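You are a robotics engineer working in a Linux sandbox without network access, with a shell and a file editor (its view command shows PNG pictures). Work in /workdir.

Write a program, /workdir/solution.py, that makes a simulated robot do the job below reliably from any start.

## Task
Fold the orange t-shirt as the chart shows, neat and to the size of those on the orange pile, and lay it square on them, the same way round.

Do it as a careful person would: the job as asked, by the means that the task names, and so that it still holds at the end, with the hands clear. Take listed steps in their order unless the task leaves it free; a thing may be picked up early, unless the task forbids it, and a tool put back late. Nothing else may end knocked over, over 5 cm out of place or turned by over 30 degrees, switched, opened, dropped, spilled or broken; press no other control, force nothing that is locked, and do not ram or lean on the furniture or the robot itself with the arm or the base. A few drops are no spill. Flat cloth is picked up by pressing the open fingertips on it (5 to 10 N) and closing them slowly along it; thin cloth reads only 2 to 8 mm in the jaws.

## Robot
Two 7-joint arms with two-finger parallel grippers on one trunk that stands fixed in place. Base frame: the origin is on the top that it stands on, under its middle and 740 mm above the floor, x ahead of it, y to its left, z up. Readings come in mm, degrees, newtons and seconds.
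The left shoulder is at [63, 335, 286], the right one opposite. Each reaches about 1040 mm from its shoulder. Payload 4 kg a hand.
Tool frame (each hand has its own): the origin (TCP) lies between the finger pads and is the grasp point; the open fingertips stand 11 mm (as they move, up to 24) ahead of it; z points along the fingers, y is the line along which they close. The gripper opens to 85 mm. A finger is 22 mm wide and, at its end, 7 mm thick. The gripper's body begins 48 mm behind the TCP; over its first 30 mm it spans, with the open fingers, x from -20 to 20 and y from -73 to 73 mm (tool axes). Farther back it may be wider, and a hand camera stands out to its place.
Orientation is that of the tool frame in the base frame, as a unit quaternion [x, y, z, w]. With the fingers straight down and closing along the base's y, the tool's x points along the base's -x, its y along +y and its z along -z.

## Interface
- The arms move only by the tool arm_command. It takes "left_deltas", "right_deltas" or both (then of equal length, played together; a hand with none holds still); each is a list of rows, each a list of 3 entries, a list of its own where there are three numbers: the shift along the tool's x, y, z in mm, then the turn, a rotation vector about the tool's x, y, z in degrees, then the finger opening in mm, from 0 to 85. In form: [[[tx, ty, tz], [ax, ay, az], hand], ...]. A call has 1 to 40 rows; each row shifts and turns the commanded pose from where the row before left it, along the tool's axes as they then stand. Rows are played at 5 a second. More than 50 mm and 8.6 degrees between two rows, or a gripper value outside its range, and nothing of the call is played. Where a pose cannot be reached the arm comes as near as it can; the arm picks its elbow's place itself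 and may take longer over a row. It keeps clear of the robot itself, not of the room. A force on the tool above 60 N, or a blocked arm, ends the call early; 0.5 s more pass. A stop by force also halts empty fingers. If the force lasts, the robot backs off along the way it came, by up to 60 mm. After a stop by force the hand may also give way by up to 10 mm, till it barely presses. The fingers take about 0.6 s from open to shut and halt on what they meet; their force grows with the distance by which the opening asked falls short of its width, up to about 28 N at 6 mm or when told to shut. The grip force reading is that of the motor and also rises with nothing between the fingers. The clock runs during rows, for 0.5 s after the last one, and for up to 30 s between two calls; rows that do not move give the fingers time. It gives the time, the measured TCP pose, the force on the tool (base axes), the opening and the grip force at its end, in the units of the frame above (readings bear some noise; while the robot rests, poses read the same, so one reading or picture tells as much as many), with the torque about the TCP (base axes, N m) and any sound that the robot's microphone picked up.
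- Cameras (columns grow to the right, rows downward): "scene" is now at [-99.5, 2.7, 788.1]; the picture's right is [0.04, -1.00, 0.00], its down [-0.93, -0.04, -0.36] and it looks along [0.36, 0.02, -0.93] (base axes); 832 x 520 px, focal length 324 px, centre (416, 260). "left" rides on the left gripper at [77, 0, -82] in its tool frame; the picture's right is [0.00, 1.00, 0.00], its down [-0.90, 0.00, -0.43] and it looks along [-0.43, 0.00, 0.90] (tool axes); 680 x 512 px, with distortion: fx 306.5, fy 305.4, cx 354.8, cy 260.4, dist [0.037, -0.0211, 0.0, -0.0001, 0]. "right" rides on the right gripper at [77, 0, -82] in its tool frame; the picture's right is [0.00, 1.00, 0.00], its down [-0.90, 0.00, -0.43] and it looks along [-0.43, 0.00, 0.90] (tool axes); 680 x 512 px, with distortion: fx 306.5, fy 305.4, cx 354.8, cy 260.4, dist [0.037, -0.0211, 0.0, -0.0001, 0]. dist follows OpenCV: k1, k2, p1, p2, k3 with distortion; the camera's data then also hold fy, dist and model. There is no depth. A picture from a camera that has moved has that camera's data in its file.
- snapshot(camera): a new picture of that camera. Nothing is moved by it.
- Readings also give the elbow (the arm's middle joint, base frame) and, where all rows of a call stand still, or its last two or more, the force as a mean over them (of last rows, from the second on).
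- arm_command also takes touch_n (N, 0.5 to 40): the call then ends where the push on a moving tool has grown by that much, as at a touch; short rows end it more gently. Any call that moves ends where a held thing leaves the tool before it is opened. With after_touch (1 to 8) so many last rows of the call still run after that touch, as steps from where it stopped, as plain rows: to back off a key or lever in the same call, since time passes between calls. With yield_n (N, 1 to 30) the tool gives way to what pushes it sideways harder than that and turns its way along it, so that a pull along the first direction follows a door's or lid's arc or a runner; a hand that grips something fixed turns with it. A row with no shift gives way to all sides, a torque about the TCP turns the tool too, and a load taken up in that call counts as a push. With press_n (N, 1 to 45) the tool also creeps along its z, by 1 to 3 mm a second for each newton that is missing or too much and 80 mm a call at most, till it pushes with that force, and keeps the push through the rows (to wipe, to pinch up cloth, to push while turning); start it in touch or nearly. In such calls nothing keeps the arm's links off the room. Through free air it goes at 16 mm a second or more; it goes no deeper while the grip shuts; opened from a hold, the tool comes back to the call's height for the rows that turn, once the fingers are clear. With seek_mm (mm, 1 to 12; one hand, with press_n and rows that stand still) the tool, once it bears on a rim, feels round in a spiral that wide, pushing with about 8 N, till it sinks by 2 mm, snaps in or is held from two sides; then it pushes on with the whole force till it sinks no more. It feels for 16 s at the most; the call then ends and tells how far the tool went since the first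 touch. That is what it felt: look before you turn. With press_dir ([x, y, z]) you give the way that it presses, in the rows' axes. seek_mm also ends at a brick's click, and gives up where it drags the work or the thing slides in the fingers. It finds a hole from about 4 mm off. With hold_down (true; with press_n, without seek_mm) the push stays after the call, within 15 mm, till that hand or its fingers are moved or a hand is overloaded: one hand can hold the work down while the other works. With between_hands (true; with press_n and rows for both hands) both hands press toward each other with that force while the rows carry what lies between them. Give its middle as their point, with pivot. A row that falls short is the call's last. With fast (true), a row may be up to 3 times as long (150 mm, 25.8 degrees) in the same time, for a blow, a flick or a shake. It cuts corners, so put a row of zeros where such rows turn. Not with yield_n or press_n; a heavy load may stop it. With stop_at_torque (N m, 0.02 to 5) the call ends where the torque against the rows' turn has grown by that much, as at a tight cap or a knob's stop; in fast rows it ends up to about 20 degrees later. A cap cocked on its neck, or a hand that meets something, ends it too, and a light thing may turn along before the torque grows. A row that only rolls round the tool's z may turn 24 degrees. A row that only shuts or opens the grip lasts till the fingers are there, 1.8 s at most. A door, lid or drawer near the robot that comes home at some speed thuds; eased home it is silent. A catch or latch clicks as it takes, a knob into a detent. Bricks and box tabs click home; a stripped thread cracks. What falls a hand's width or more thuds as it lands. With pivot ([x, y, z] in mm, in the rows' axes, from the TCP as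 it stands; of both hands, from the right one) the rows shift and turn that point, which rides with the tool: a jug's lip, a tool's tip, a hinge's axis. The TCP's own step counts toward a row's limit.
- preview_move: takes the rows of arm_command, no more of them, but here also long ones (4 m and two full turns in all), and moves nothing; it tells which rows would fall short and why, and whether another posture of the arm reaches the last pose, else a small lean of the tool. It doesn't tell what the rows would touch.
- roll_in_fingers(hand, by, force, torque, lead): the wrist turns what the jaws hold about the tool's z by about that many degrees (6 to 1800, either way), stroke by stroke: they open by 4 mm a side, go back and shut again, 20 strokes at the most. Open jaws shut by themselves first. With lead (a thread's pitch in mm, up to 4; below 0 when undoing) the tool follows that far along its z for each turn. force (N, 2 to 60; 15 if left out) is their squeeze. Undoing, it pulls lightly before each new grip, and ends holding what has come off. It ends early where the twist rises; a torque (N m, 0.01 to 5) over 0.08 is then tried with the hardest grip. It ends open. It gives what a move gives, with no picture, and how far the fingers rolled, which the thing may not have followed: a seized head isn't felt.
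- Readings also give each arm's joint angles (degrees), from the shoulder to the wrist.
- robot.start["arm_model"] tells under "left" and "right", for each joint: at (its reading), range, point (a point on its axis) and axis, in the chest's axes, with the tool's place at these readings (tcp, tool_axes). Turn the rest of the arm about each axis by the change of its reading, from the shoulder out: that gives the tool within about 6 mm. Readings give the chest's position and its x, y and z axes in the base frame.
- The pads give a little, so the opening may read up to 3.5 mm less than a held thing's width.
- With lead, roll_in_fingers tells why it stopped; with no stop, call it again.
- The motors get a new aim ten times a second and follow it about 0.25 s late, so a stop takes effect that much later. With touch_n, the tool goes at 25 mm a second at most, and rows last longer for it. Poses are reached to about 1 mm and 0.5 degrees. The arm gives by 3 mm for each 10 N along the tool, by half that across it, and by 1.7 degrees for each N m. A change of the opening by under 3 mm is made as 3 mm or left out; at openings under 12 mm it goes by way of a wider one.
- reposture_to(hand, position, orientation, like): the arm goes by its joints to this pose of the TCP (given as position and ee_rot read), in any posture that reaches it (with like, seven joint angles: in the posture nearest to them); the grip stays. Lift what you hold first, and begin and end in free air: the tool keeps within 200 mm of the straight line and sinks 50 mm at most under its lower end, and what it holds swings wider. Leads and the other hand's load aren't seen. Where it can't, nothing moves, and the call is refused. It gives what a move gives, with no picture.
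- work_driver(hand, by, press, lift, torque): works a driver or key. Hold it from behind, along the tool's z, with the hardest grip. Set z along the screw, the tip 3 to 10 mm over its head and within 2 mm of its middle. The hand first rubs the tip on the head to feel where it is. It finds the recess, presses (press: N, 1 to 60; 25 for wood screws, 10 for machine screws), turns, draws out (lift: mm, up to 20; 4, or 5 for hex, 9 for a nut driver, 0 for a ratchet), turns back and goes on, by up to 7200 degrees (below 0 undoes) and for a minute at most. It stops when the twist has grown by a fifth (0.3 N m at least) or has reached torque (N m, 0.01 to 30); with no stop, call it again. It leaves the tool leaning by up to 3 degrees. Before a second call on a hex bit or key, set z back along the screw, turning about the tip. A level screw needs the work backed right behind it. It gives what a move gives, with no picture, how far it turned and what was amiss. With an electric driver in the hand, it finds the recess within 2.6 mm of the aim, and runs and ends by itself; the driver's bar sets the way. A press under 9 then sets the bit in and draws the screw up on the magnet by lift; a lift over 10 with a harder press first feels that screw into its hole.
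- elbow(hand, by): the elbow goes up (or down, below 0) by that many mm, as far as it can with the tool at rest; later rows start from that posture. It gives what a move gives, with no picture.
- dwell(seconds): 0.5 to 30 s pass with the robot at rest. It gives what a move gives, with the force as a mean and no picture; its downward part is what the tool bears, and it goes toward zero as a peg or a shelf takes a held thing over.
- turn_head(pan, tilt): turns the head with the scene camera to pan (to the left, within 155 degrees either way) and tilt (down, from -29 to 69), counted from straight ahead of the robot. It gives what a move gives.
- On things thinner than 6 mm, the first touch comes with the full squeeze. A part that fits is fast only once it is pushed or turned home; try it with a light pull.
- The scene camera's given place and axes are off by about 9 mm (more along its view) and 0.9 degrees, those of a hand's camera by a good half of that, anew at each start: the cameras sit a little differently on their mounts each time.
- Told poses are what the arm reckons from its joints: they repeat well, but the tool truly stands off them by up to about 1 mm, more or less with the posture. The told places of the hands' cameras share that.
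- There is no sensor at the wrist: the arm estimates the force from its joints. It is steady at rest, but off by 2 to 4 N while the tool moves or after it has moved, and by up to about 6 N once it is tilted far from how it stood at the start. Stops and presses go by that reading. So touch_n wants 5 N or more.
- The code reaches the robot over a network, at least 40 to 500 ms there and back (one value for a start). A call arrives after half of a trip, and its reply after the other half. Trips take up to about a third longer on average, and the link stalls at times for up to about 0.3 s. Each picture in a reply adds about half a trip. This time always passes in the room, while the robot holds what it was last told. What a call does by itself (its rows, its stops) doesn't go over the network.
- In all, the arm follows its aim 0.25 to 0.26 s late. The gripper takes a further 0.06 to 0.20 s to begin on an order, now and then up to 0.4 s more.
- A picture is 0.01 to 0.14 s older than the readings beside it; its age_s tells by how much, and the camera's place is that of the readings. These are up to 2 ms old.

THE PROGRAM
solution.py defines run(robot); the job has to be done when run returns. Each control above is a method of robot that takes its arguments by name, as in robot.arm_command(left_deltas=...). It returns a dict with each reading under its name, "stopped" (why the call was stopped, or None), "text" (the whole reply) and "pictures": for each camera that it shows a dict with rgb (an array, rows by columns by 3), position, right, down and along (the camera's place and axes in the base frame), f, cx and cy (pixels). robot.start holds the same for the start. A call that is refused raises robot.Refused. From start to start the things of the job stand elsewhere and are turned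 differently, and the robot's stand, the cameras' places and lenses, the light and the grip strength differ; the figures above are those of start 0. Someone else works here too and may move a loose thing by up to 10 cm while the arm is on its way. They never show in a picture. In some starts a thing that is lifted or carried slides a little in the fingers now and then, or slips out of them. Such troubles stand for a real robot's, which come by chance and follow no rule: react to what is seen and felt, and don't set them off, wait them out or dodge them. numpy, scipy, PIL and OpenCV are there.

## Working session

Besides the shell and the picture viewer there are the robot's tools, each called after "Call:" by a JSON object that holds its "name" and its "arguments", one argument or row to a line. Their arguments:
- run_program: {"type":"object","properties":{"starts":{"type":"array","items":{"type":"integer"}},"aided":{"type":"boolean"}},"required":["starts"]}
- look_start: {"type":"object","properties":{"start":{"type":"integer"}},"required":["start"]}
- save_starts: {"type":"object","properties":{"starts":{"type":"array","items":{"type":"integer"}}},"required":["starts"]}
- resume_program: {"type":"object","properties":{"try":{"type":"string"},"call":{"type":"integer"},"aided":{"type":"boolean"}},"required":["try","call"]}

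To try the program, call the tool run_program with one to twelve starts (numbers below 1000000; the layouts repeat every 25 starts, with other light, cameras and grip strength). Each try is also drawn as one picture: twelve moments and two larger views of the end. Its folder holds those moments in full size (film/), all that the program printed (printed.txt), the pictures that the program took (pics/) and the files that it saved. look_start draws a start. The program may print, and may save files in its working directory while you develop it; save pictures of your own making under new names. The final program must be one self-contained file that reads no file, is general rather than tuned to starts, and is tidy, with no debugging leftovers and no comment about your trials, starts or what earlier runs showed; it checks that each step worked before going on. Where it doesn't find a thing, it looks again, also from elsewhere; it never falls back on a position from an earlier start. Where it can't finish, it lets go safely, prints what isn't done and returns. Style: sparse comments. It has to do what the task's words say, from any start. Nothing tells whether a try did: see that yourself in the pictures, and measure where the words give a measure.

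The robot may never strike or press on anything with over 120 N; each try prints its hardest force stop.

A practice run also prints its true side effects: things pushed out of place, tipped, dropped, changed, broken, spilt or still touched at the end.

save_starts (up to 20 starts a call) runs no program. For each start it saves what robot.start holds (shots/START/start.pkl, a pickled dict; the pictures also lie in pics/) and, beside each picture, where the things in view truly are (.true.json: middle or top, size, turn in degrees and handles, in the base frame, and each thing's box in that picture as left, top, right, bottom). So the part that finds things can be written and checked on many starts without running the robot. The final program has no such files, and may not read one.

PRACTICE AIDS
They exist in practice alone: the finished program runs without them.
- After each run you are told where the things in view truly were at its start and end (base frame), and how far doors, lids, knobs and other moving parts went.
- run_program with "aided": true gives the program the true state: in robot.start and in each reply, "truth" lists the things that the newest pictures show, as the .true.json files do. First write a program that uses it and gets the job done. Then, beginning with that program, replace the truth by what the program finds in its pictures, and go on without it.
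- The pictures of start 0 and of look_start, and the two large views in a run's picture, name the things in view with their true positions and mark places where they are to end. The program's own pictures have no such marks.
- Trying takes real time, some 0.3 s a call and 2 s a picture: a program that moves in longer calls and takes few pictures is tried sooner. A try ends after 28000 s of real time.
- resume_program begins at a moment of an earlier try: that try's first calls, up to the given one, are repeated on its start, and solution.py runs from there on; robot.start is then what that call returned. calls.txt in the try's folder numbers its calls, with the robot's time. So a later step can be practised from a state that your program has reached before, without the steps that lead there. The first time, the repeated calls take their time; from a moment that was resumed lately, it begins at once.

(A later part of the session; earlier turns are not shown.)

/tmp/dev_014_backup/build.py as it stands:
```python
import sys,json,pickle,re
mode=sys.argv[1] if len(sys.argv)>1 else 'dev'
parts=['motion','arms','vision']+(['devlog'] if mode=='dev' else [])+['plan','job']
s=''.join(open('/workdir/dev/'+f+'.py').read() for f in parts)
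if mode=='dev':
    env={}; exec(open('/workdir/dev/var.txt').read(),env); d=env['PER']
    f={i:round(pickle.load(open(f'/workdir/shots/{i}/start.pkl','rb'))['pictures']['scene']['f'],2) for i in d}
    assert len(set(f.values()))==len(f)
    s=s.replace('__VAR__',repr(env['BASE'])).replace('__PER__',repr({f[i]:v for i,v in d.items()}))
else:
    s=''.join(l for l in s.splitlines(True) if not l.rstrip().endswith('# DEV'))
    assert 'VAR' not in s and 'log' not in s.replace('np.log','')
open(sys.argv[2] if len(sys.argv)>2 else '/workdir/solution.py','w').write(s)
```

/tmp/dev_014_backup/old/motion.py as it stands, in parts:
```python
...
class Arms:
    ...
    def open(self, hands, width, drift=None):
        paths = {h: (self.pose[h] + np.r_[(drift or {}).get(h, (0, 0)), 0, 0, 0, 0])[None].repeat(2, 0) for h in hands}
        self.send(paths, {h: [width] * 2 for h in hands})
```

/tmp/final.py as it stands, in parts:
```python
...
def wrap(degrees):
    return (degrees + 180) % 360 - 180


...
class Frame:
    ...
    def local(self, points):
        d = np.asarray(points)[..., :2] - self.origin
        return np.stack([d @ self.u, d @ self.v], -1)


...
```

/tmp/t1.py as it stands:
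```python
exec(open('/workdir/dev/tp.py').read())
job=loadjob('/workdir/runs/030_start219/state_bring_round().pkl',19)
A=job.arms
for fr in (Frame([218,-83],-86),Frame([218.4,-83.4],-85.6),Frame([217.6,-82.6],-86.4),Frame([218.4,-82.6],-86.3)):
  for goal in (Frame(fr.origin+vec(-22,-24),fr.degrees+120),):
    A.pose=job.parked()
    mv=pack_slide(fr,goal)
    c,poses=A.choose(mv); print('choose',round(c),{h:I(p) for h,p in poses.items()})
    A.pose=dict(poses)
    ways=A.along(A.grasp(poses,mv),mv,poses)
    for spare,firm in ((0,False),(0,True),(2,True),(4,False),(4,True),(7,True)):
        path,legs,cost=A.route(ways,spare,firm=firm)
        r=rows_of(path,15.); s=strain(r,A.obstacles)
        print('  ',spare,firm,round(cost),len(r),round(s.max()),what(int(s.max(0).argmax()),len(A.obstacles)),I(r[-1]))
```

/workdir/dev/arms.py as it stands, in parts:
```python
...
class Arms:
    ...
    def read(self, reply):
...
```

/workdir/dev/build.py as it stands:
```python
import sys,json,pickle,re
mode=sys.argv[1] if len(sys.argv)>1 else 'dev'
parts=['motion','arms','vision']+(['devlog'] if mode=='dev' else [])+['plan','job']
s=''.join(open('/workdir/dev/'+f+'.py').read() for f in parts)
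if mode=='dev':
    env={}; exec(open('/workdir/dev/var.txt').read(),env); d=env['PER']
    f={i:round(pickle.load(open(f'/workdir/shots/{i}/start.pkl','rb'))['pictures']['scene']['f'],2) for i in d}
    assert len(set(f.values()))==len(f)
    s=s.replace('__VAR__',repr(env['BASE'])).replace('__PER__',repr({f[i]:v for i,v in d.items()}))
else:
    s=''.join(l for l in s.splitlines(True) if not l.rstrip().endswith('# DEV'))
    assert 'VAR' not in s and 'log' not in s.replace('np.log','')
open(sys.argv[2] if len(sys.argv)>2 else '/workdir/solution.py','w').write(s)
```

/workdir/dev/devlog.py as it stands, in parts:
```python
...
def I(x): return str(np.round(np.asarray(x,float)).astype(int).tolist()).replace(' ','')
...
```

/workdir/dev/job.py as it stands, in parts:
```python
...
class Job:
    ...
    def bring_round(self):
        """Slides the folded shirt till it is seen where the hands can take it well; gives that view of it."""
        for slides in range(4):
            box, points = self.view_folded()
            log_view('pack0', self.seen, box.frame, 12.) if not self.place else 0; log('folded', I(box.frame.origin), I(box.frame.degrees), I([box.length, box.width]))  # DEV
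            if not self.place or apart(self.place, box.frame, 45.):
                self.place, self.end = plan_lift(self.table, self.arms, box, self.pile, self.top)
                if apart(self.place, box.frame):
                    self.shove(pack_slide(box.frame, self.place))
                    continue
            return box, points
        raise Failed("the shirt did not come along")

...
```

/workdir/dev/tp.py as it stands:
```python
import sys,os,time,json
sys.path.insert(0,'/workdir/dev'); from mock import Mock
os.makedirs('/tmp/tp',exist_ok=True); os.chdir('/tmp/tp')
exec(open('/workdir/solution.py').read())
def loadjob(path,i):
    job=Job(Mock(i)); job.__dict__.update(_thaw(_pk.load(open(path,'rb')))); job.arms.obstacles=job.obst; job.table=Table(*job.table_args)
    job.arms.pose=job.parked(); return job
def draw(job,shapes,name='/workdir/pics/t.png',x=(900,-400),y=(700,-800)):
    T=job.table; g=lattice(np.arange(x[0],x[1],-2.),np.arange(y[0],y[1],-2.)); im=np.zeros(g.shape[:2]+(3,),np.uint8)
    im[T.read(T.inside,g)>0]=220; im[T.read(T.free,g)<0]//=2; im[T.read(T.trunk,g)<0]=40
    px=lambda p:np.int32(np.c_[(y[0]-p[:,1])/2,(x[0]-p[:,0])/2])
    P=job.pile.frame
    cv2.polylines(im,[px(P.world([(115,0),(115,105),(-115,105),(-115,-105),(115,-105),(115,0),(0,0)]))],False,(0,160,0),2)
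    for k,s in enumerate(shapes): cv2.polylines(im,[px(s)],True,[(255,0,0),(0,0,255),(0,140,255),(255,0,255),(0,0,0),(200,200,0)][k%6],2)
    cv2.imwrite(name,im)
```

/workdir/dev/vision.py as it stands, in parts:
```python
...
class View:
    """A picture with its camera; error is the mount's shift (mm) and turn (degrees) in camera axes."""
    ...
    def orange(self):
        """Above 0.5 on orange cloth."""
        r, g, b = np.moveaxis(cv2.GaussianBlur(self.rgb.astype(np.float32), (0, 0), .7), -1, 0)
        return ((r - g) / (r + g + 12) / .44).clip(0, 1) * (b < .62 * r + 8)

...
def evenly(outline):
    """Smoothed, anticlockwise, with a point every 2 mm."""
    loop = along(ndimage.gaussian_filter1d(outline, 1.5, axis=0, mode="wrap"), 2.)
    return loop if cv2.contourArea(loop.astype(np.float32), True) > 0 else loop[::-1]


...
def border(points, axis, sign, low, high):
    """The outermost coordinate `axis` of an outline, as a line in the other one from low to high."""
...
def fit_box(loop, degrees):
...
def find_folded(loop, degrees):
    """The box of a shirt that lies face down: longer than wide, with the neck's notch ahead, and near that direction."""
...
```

```bash
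cd /workdir && sed -i 's/for slides in range(4):/for _ in range(4):/' dev/job.py && python3 dev/build.py && cat > /tmp/t2.py <<'E'
exec(open('/workdir/dev/tp.py').read())
import glob
bad=0;n=0
for f in sorted(glob.glob('/workdir/runs/0[23][0679]_start*/o_pack[012].png')):
    if '/020_' in f: continue
    im=cv2.imread(f)[...,::-1]
    v=View.__new__(View); v.rgb=im
    m=(v.orange()>.5).astype(np.uint8)
    c=max(cv2.findContours(m,cv2.RETR_EXTERNAL,cv2.CHAIN_APPROX_NONE)[0],key=cv2.contourArea)[:,0].astype(float)
    loop=evenly(np.c_[170-c[:,1],170-c[:,0]])
    out=[]
    for g in (0,50,-80,180):
        try: b=find_folded(loop,g); out.append(round(wrap(b.frame.degrees)))
        except Failed as e: out.append('F')
    b=fit_box(loop,0); notch=b.length/2-border(b.frame.local(loop),0,1,-14,14)(0)
    n+=1
    if any(o=='F' or abs(o)>2 for o in out): print(f[14:],out,round(notch),I([b.length,b.width]))
print(n)
E
python3 /tmp/t2.py; python3 /tmp/t1.py | grep -A6 "choose 127"
```

```text
026_start106/o_pack0.png [86, 86, -95, 176] 24 [212,236]
026_start106/o_pack1.png [84, 84, -97, 174] 19 [210,229]
026_start106/o_pack2.png [-6, 84, -96, 174] 4 [214,234]
026_start109/o_pack0.png [0, 0, 0, -180] 15 [254,208]
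026_start114/o_pack1.png [0, 0, 0, -180] 14 [253,219]
026_start122/o_pack0.png [0, 0, 0, -180] 15 [246,200]
027_start131/o_pack0.png [0, 0, 0, -180] 15 [250,203]
027_start133/o_pack1.png [0, 0, 0, -180] 15 [252,207]
027_start144/o_pack2.png [1, 1, 1, -179] 13 [235,218]
029_start0/o_pack1.png [0, 0, 0, 180] 15 [263,220]
029_start1/o_pack1.png [0, 0, 0, 180] 15 [262,219]
029_start10/o_pack1.png [-1, -1, -1, 179] 13 [259,212]
029_start19/o_pack0.png [0, 0, 0, 180] 16 [257,212]
029_start23/o_pack0.png [0, 0, 0, -180] 15 [252,219]
029_start3/o_pack0.png [0, 0, 0, 179] 13 [267,227]
029_start3/o_pack1.png [0, 0, 0, 180] 13 [266,227]
029_start5/o_pack0.png [0, 0, 0, -180] 13 [264,203]
029_start6/o_pack0.png [0, 0, 0, 180] 16 [264,216]
029_start6/o_pack1.png [0, 0, 0, 180] 15 [266,221]
029_start7/o_pack1.png [0, 0, 0, -180] 15 [256,216]
030_start201/o_pack0.png [0, 0, 0, 180] 16 [256,209]
030_start219/o_pack1.png [-83, -83, -83, -83] 2 [216,250]
030_start223/o_pack0.png [0, 0, 0, 180] 17 [250,227]
030_start223/o_pack1.png [0, 0, 0, 180] 16 [250,227]
90
choose 127 {'left': '[140,-79,20,94,0,0]', 'right': '[295,-67,20,94,0,0]'}
   0 False 114 16 1 pair (9, 16) [232,-177,20,212,27,-5,144,-49,20,214,-12,-11]
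   0 True 114 16 1 pair (9, 16) [232,-177,20,212,27,-5,144,-49,20,214,-12,-11]
   2 True 116 16 0 L near [232,-177,20,214,29,-5,144,-49,20,214,-11,-12]
   4 False 126 16 0 L near [232,-177,20,212,29,-6,144,-49,20,214,-12,-12]
   4 True 126 16 0 L near [232,-177,20,212,29,-6,144,-49,20,214,-12,-12]
   7 True 146 16 0 L near [232,-177,20,206,30,-6,144,-49,20,214,-11,-12]
```

```bash
cd /workdir && grep "^side" runs/030_start2{23,03,06}/log.txt; python3 dev/grid.py 030 223,203,206 flat,half,strip,moved 0.95 1 "(70,460,80,460)"
```

```text
runs/030_start223/log.txt:side -1 [75,271] -45 [[20,-168],[373,-229]]
runs/030_start223/log.txt:side 1 [48,195] -58 [[20,153],[387,237]]
runs/030_start223/log.txt:side 1 [59,207] -58 [[20,137],[386,221]]
runs/030_start203/log.txt:side -1 [49,256] -44 [[20,-176],[384,-222]]
runs/030_start203/log.txt:side 1 [49,197] -57 [[20,150],[386,227]]
runs/030_start206/log.txt:side -1 [58,259] -45 [[20,-176],[381,-225]]
runs/030_start206/log.txt:side 1 [29,183] -54 [[20,171],[386,229]]
```

View /workdir/pics/t.png

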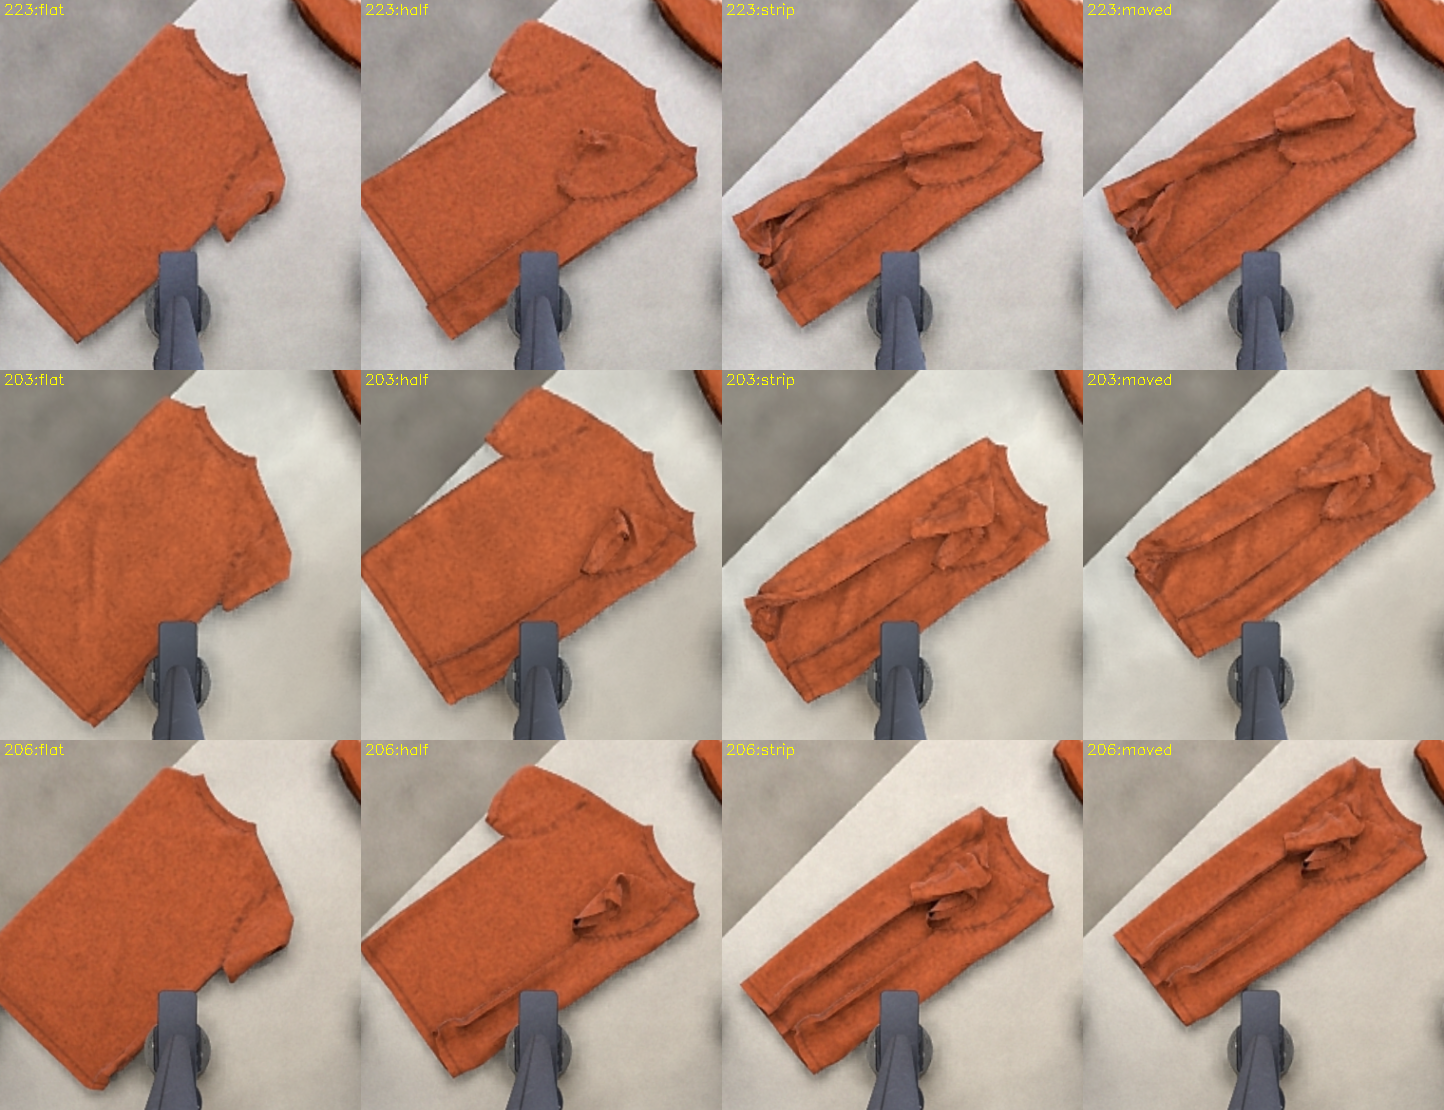

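View /workdir/runs/030_start220/film.png

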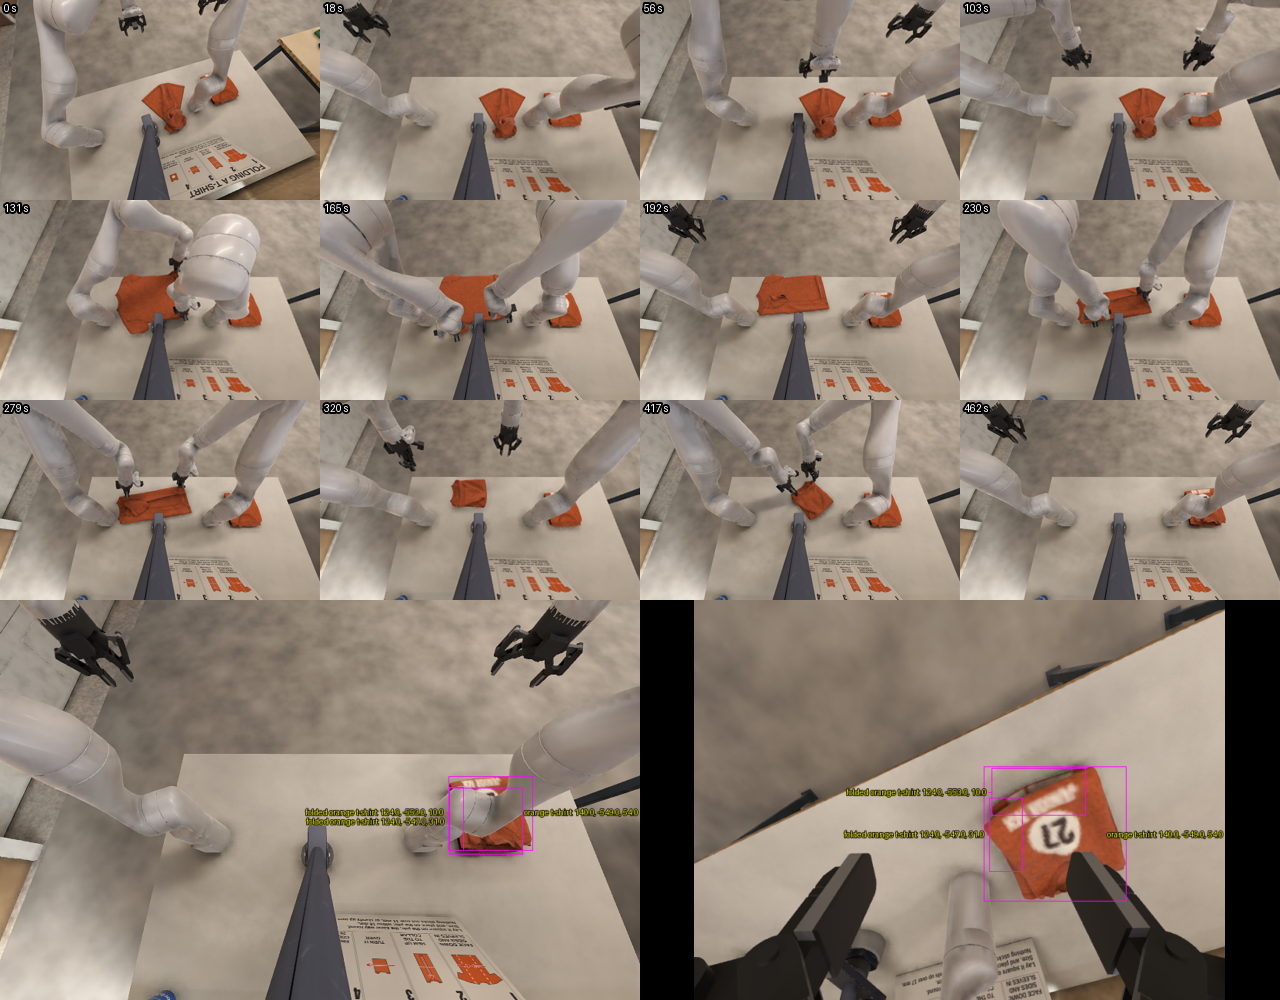

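```bash
cd /workdir && for s in 220 200 215; do awk '/^pack /,/STEP inspect/' runs/030_start$s/log.txt | cut -c1-200 | grep -v elbow; echo; done
```

```text
pack [202,-84] 42 [257,212] [110,112] [[59,-84],[61,84]] 59
t=406.1 r=2029  | l [380,479,330,205,0,0] e0/0 F[-1,-2,-1] w19.7 | r [309,-285,380,194,0,1] e1/1 F[-1,1,-3] w85.3
t=408.4 r=2032  | l [380,478,330,205,0,0] e0/0 F[0,-1,0] w19.7 | r [380,-477,331,155,0,-1] e2/1 F[-2,2,-3] w85.3
take  {'right': '[321,-83,13,132,-15,-8]', 'left': '[219,31,14,132,-4,-20]'}
t=412.3 r=2037  | l [283,205,234,161,-2,-12] e3/1 F[0,0,-1] w58.9 | r [345,-237,237,141,-9,-5] e2/0 F[0,0,-2] w59.2
t=414.8 r=2040  | l [217,30,65,132,-4,-20] e3/0 F[-1,-2,-2] w58.9 | r [321,-82,62,132,-15,-8] e1/0 F[0,0,-2] w59.2
   moved 0
t=418.2 r=2050  | l [219,31,15,132,-4,-20] e0/0 F[0,-1,-2] w58.9 | r [320,-84,14,132,-15,-8] e1/0 F[-1,0,-3] w59.2
t=421.4 r=2103  | r [297,-105,8,132,-15,-8] e1/1 F[-3,-3,13] w7.5 | l [197,9,10,132,-4,-20] e3/1 F[-2,-2,8] w8.1
t=424.5 r=2159  | l [167,-16,97,132,-2,-18] e4/1 F[1,-1,-2] w7.2 | r [266,-132,94,132,-12,-7] e6/1 F[-1,1,-3] w6.7
left behind [0. 0.] [6.7, 7.2]
t=429.2 r=2242  | l [230,-173,279,123,3,-13] e1/0 F[1,-2,-1] w7.2 | r [316,-307,279,123,-4,-5] e1/0 F[-1,4,-2] w6.7
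t=432.4 r=2292  | l [282,-463,279,93,10,-29] e2/0 F[1,-2,-1] w7.2 | r [289,-623,280,93,4,-3] e1/0 F[-1,3,-4] w6.7
t=438.4 r=2386  | l [68,-474,66,93,-24,-20] e3/1 F[2,-1,-1] w7.2 | r [67,-632,59,93,17,1] e3/1 F[1,2,2] w7.2
t=440.6 r=2421  | l [54,-475,68,93,-29,-20] e1/0 F[0,0,-2] w34.5 | r [52,-632,49,92,16,1] e1/1 F[1,0,0] w34.5
   back out left
t=443.5 r=2448  | l [78,-459,108,93,-30,-20] e1/0 F[0,0,-3] w33.9 | r [1,-636,50,92,16,1] e1/0 F[-1,2,-2] w34.5
STEP inspect() at 443.5

pack [207,-104] 25 [256,205] [107,113] [[56,-84],[62,84]] 59
t=442.8 r=1995  | l [380,479,331,205,0,0] e1/0 F[0,1,2] w20.1 | r [312,-294,380,192,0,0] e1/1 F[-1,0,-1] w85.1
t=445.2 r=1998  | l [380,479,330,205,0,0] e0/0 F[1,2,2] w20.1 | r [381,-477,331,155,0,0] e2/0 F[0,0,-1] w85.1
take  {'right': '[319,-145,12,115,-15,-7]', 'left': '[259,1,14,115,-10,-18]'}
t=449.1 r=2002  | l [312,211,255,154,-5,-10] e1/0 F[0,1,0] w58.9 | r [347,-293,254,133,-8,-4] e2/0 F[0,1,-1] w59.3
t=451.3 r=2005  | l [259,1,64,115,-10,-17] e1/0 F[0,1,2] w58.9 | r [319,-145,63,115,-14,-7] e1/0 F[1,2,-1] w59.3
   moved 0
t=454.0 r=2013  | l [259,0,15,115,-9,-18] e1/0 F[0,0,0] w58.9 | r [319,-145,13,114,-15,-7] e1/0 F[-1,1,-1] w59.3
t=457.5 r=2070  | r [289,-157,8,115,-15,-7] e3/1 F[-1,2,13] w9.9 | l [230,-14,10,114,-10,-18] e4/0 F[0,-1,13] w8.0
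t=460.5 r=2121  | l [196,-27,97,115,-7,-16] e4/0 F[2,0,0] w7.2 | r [254,-175,95,114,-12,-5] e5/1 F[1,1,-1] w8.7
left behind [0. 0.] [8.7, 7.2]
t=465.5 r=2205  | l [220,-134,282,113,-2,-10] e1/0 F[2,0,1] w7.2 | r [285,-284,282,113,-5,-3] e1/0 F[0,2,-1] w8.7
t=468.6 r=2251  | l [247,-413,280,107,8,-21] e2/0 F[2,0,1] w7.2 | r [295,-570,282,107,4,0] e1/0 F[-2,4,-1] w8.7
t=474.9 r=2340  | l [46,-476,71,107,-35,-22] e3/1 F[1,0,2] w7.2 | r [82,-633,61,107,15,4] e2/0 F[0,2,2] w8.7
t=478.4 r=2389  | l [45,-474,70,107,-35,-22] e13/3 F[0,1,2] w36.5 | r [76,-635,58,107,15,4] e11/1 F[-2,1,0] w35.7
   !! [70,76,-29,30,-12,63,4] [-83,29,26,127,-39,42,66] [45,-474,70,107,-35,-22,76,-635,58,107,15,4] ["left hand out of reach, approached as far as the arm can: row 1 (row 1: the arm would meet the ro
t=481.3 r=2416  | l [37,-486,73,107,-42,-27] e1/0 F[1,0,2] w36.5 | r [68,-637,51,107,15,4] e1/0 F[0,1,0] w35.7
   back out left
t=484.7 r=2451  | l [69,-466,106,107,-42,-27] e1/0 F[-1,2,1] w36.5 | r [18,-651,51,107,15,4] e1/0 F[-1,1,0] w35.7
STEP inspect() at 484.7

pack [242,-84] -18 [257,213] [108,115] [[57,-84],[64,84]] 59
t=416.0 r=1801  | l [380,479,330,205,0,0] e0/0 F[0,1,-1] w19.9 | r [330,-282,381,191,0,1] e2/1 F[1,-1,-1] w85.1
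t=417.6 r=1803  | l [380,478,331,205,0,0] e1/0 F[1,1,-1] w19.9 | r [381,-478,331,155,0,0] e1/0 F[0,0,0] w85.1
take  {'right': '[300,-190,12,72,-15,5]', 'left': '[353,-42,14,72,-19,-7]'}
t=423.9 r=1813  | l [365,193,257,132,-10,-4] e2/0 F[0,-2,-1] w58.8 | r [336,-320,257,110,-8,2] e0/0 F[0,1,-2] w59.1
t=426.6 r=1815  | l [354,-42,64,72,-19,-7] e1/0 F[-1,-1,-1] w58.8 | r [299,-190,61,73,-15,4] e1/1 F[0,-2,-2] w59.1
   moved 0
t=429.6 r=1823  | l [354,-43,16,72,-19,-7] e0/0 F[1,-1,-1] w58.8 | r [300,-190,12,73,-15,5] e1/0 F[0,-1,0] w59.1
t=432.4 r=1884  | r [272,-181,6,72,-15,5] e1/0 F[1,-2,9] w8.7 | l [324,-36,8,72,-19,-7] e3/1 F[1,-1,8] w7.3
t=435.4 r=1963  | l [285,-19,96,72,-16,-6] e5/0 F[0,-2,-2] w6.7 | r [230,-168,96,73,-13,5] e4/0 F[-1,0,-4] w7.6
left behind [0. 0.] [7.6, 6.7]
t=440.7 r=2051  | l [250,-123,279,84,-6,-3] e2/0 F[0,-2,-2] w6.7 | r [235,-284,280,84,-4,5] e1/0 F[-1,2,-2] w7.6
t=444.2 r=2102  | l [311,-448,280,112,8,-28] e3/1 F[2,-2,-1] w6.7 | r [371,-602,281,111,4,6] e1/0 F[-1,3,-2] w7.6
t=451.8 r=2220  | l [105,-534,66,112,-13,-30] e4/1 F[4,-1,3] w7.3 | r [162,-686,60,112,19,6] e1/0 F[1,1,-1] w7.6
t=455.1 r=2276  | l [91,-538,66,112,-16,-31] e3/0 F[1,0,0] w35.3 | r [148,-692,52,112,19,6] e1/0 F[0,0,0] w35.6
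   back out left
t=458.1 r=2315  | l [104,-513,106,112,-17,-31] e1/1 F[2,0,-1] w35.3 | r [101,-710,52,112,19,6] e0/0 F[2,0,-1] w35.6
STEP inspect() at 458.1
```

```bash
cd /workdir && python3 - <<'E'
import cv2,glob
f=sorted(glob.glob('runs/030_start220/pics/*scene.png'))
print(f[:3])
im=cv2.imread(f[0]); h,w=im.shape[:2]
c=cv2.rotate(im[380:520,380:740],cv2.ROTATE_180)
a=cv2.resize(c,None,fx=4,fy=4,interpolation=cv2.INTER_CUBIC)
e=cv2.imread('runs/030_start220/o_end.png'); e=cv2.resize(e,None,fx=1.4,fy=1.4,interpolation=cv2.INTER_CUBIC)
es=[cv2.resize(cv2.imread(f'runs/030_start{s}/o_end.png'),(480,480),interpolation=cv2.INTER_CUBIC) for s in (220,200,215)]
import numpy as np
cv2.imwrite('pics/t.png',np.vstack([a,np.hstack(es)]))
E
```

```text
['runs/030_start220/pics/000_scene.png', 'runs/030_start220/pics/008_scene.png', 'runs/030_start220/pics/046_scene.png']
```

View /workdir/pics/t.png

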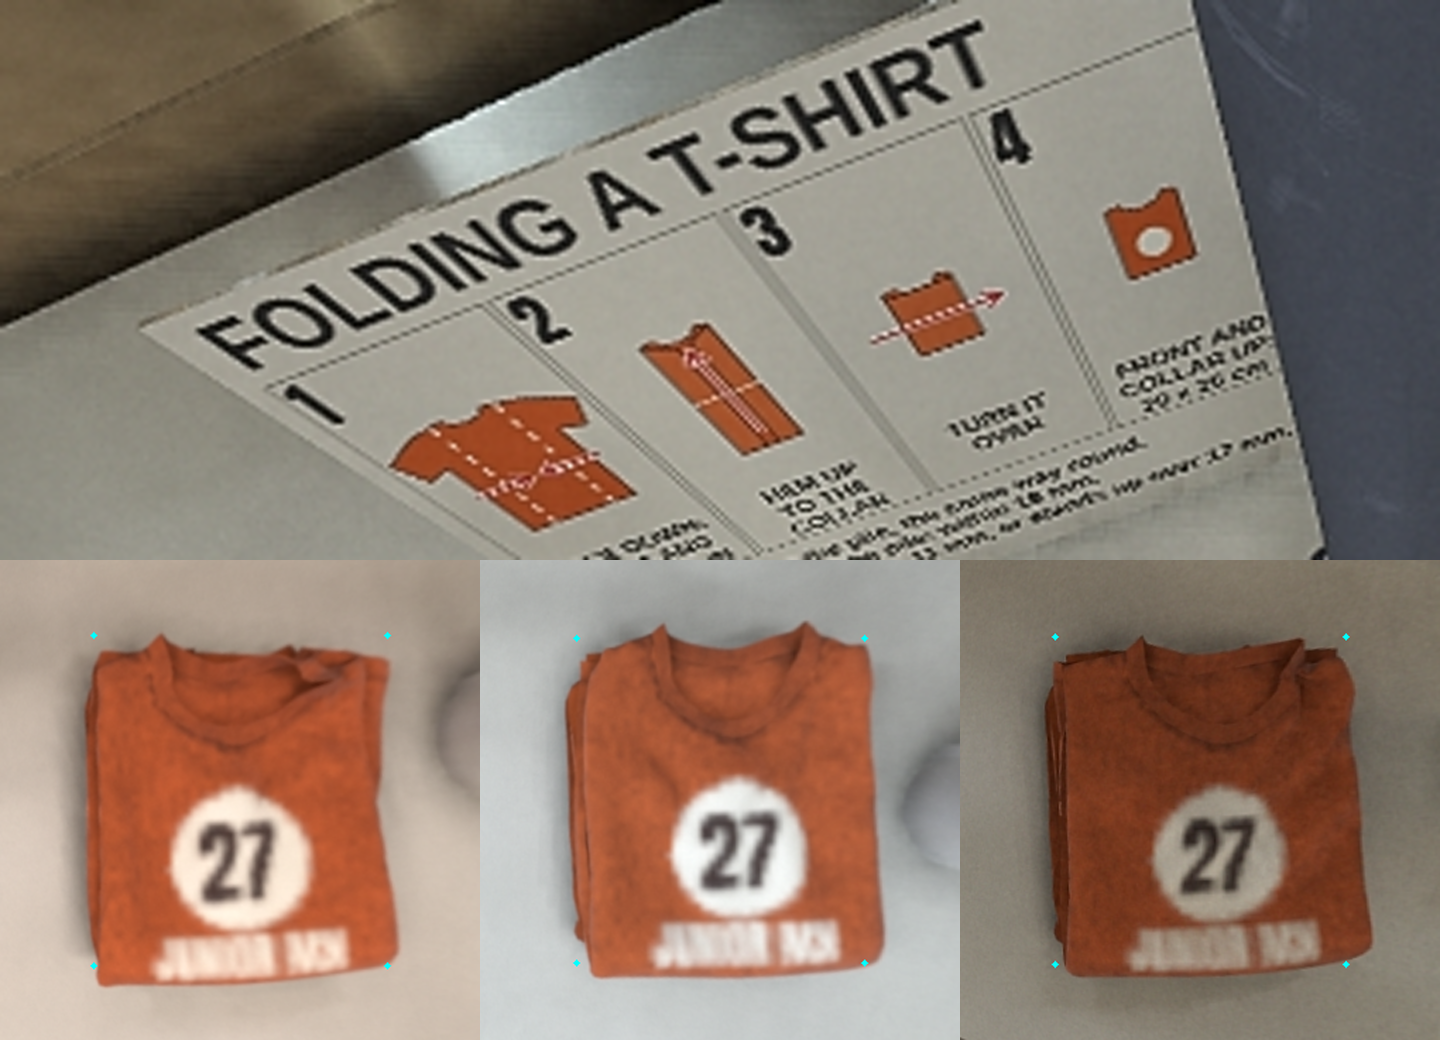

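```bash
cd /workdir && ls pics | head -40; ls runs/030_start220/film runs/030_start220/pics | tr '\n' ' '; python3 - <<'E'
import cv2,glob
f=sorted(glob.glob('runs/030_start220/pics/*scene.png'))
im=cv2.imread(f[2]); h,w=im.shape[:2]
c=cv2.rotate(im[390:520,440:760],cv2.ROTATE_180)
a=cv2.resize(c,None,fx=4.5,fy=4.5,interpolation=cv2.INTER_CUBIC)
cv2.imwrite('pics/t.png',a)
E
```

```text
a.png
b.png
chart.png
m0.png
m12.png
m18.png
m6.png
maps.png
s.png
t.png
t1.png
t2.png
runs/030_start220/film: 00_0s.png 01_18s.png 02_56s.png 03_103s.png 04_131s.png 05_165s.png 06_192s.png 07_230s.png 08_279s.png 09_320s.png 10_417s.png 11_462s.png  runs/030_start220/pics: 000_left.json 000_left.png 000_right.json 000_right.png 000_scene.json 000_scene.png 008_scene.json 008_scene.png 013_right.json 013_right.png 017_right.json 017_right.png 023_right.json 023_right.png 026_right.json 026_right.png 029_right.json 029_right.png 033_left.json 033_left.png 036_left.json 036_left.png 040_left.json 040_left.png 046_scene.json 046_scene.png 051_scene.json 051_scene.png 070_scene.json 070_scene.png 071_scene.json 071_scene.png 079_scene.json 079_scene.png 093_scene.json 093_scene.png 094_scene.json 094_scene.png 099_scene.json 099_scene.png 107_scene.json 107_scene.png 108_scene.json 108_scene.png 110_scene.json 110_scene.png 122_scene.json 122_scene.png 123_scene.json 123_scene.png 124_scene.json 124_scene.png 128_scene.json 128_scene.png 135_scene.json 135_scene.png 136_scene.json 136_scene.png 140_scene.json 140_scene.png 145_left.json 145_left.png 146_right.json 146_right.png 155_scene.json 155_scene.png 159_right.json 159_right.png 164_scene.json 164_scene.png 171_right.json 171_right.png 175_right.json 175_right.png 177_scene.json 177_scene.png 180_right.json 180_right.png 186_scene.json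 186_scene.png 190_left.json 190_left.png 191_right.json 191_right.png 206_right.json 206_right.png 
```

View /workdir/pics/t.png

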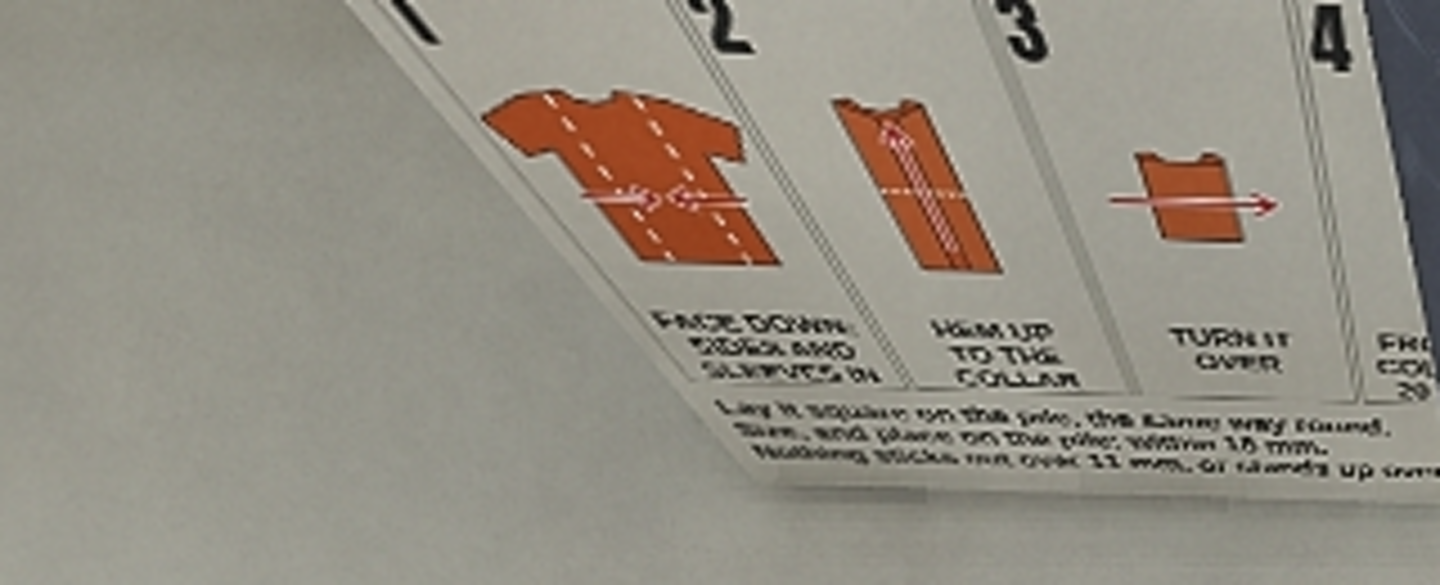

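```bash
cd /workdir && cat dev/stereo.py; grep -h "^VAR\|pile err" runs/029_start{0,1,10,13,17,19,22,23,3}/log.txt | tr '\n' ' '; timeout 400 python3 dev/stereo.py 029 0,1,10,13,19,23,3,17
```

```text
import sys
exec(open('/workdir/dev/tp.py').read())
ims=[]
for s in sys.argv[2].split(','):
    pics,err,o,d=_pk.load(open(f'/workdir/runs/{sys.argv[1]}_start{s}/stereo.pkl','rb'))
    V=[View(p,err) for p in pics]; F=Frame(o,d); g=F.world(lattice(np.arange(150,-150,-1.2),np.arange(140,-140,-1.2)))
    def hp(v):
        x=v.rgb.astype(np.float32).mean(-1); return cv2.GaussianBlur(x,(0,0),1.)-cv2.GaussianBlur(x,(0,0),5)
    H=[hp(v) for v in V]; zs=np.arange(30,100,1.); C=[]
    b=lambda x:cv2.GaussianBlur(x,(0,0),5)
    for z in zs:
        a=[v.sample(h,g,z) for v,h in zip(V,H)]
        C.append(sum(b(a[i]*a[j])/np.sqrt(b(a[i]**2)*b(a[j]**2)+1e-4) for i,j in ((0,1),(1,2),(0,2))))
    C=np.array(C); Z=ndimage.median_filter(zs[C.argmax(0)],7); ok=C.max(0)>1.2
    col=cv2.applyColorMap(np.uint8(((Z-45)/40).clip(0,1)*255),cv2.COLORMAP_JET); col[~ok]=0
    rgb=V[1].sample(V[1].rgb,g,62.)[...,::-1]; m=ok&(ndimage.binary_fill_holes(V[1].sample(V[1].orange(),g,62.)>.5))
    im=np.hstack([rgb,col]).copy(); cv2.putText(im,f'{s} med {np.median(Z[m]):.0f} p99 {np.percentile(Z[m],99):.0f}',(3,14),0,.5,(0,255,255),1); ims.append(im)
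while len(ims)%3: ims.append(ims[0]*0)
cv2.imwrite('/workdir/pics/t.png',np.vstack([np.hstack(ims[i:i+3]) for i in range(0,len(ims),3)]))
VAR {'short': 40, 'gather': 60}    pile err [-1,-1] -1.2 VAR {'short': 30, 'gather': 51}    pile err [-1,0] -1.2 VAR {'short': 40, 'gather': 60}    pile err [1,-2] -1.2 VAR {'short': 40, 'gather': 60}    pile err [-2,-1] -1.0 VAR {'short': 40, 'gather': 60}    pile err [0,-2] -1.3 VAR {'short': 30, 'gather': 51}    pile err [0,-1] -1.0 VAR {'short': 40, 'gather': 60}    pile err [1,-2] -1.0 VAR {'short': 30, 'gather': 51}    pile err [0,-1] -1.3 VAR {'short': 40, 'gather': 60}    pile err [1,0] -1.2 
```

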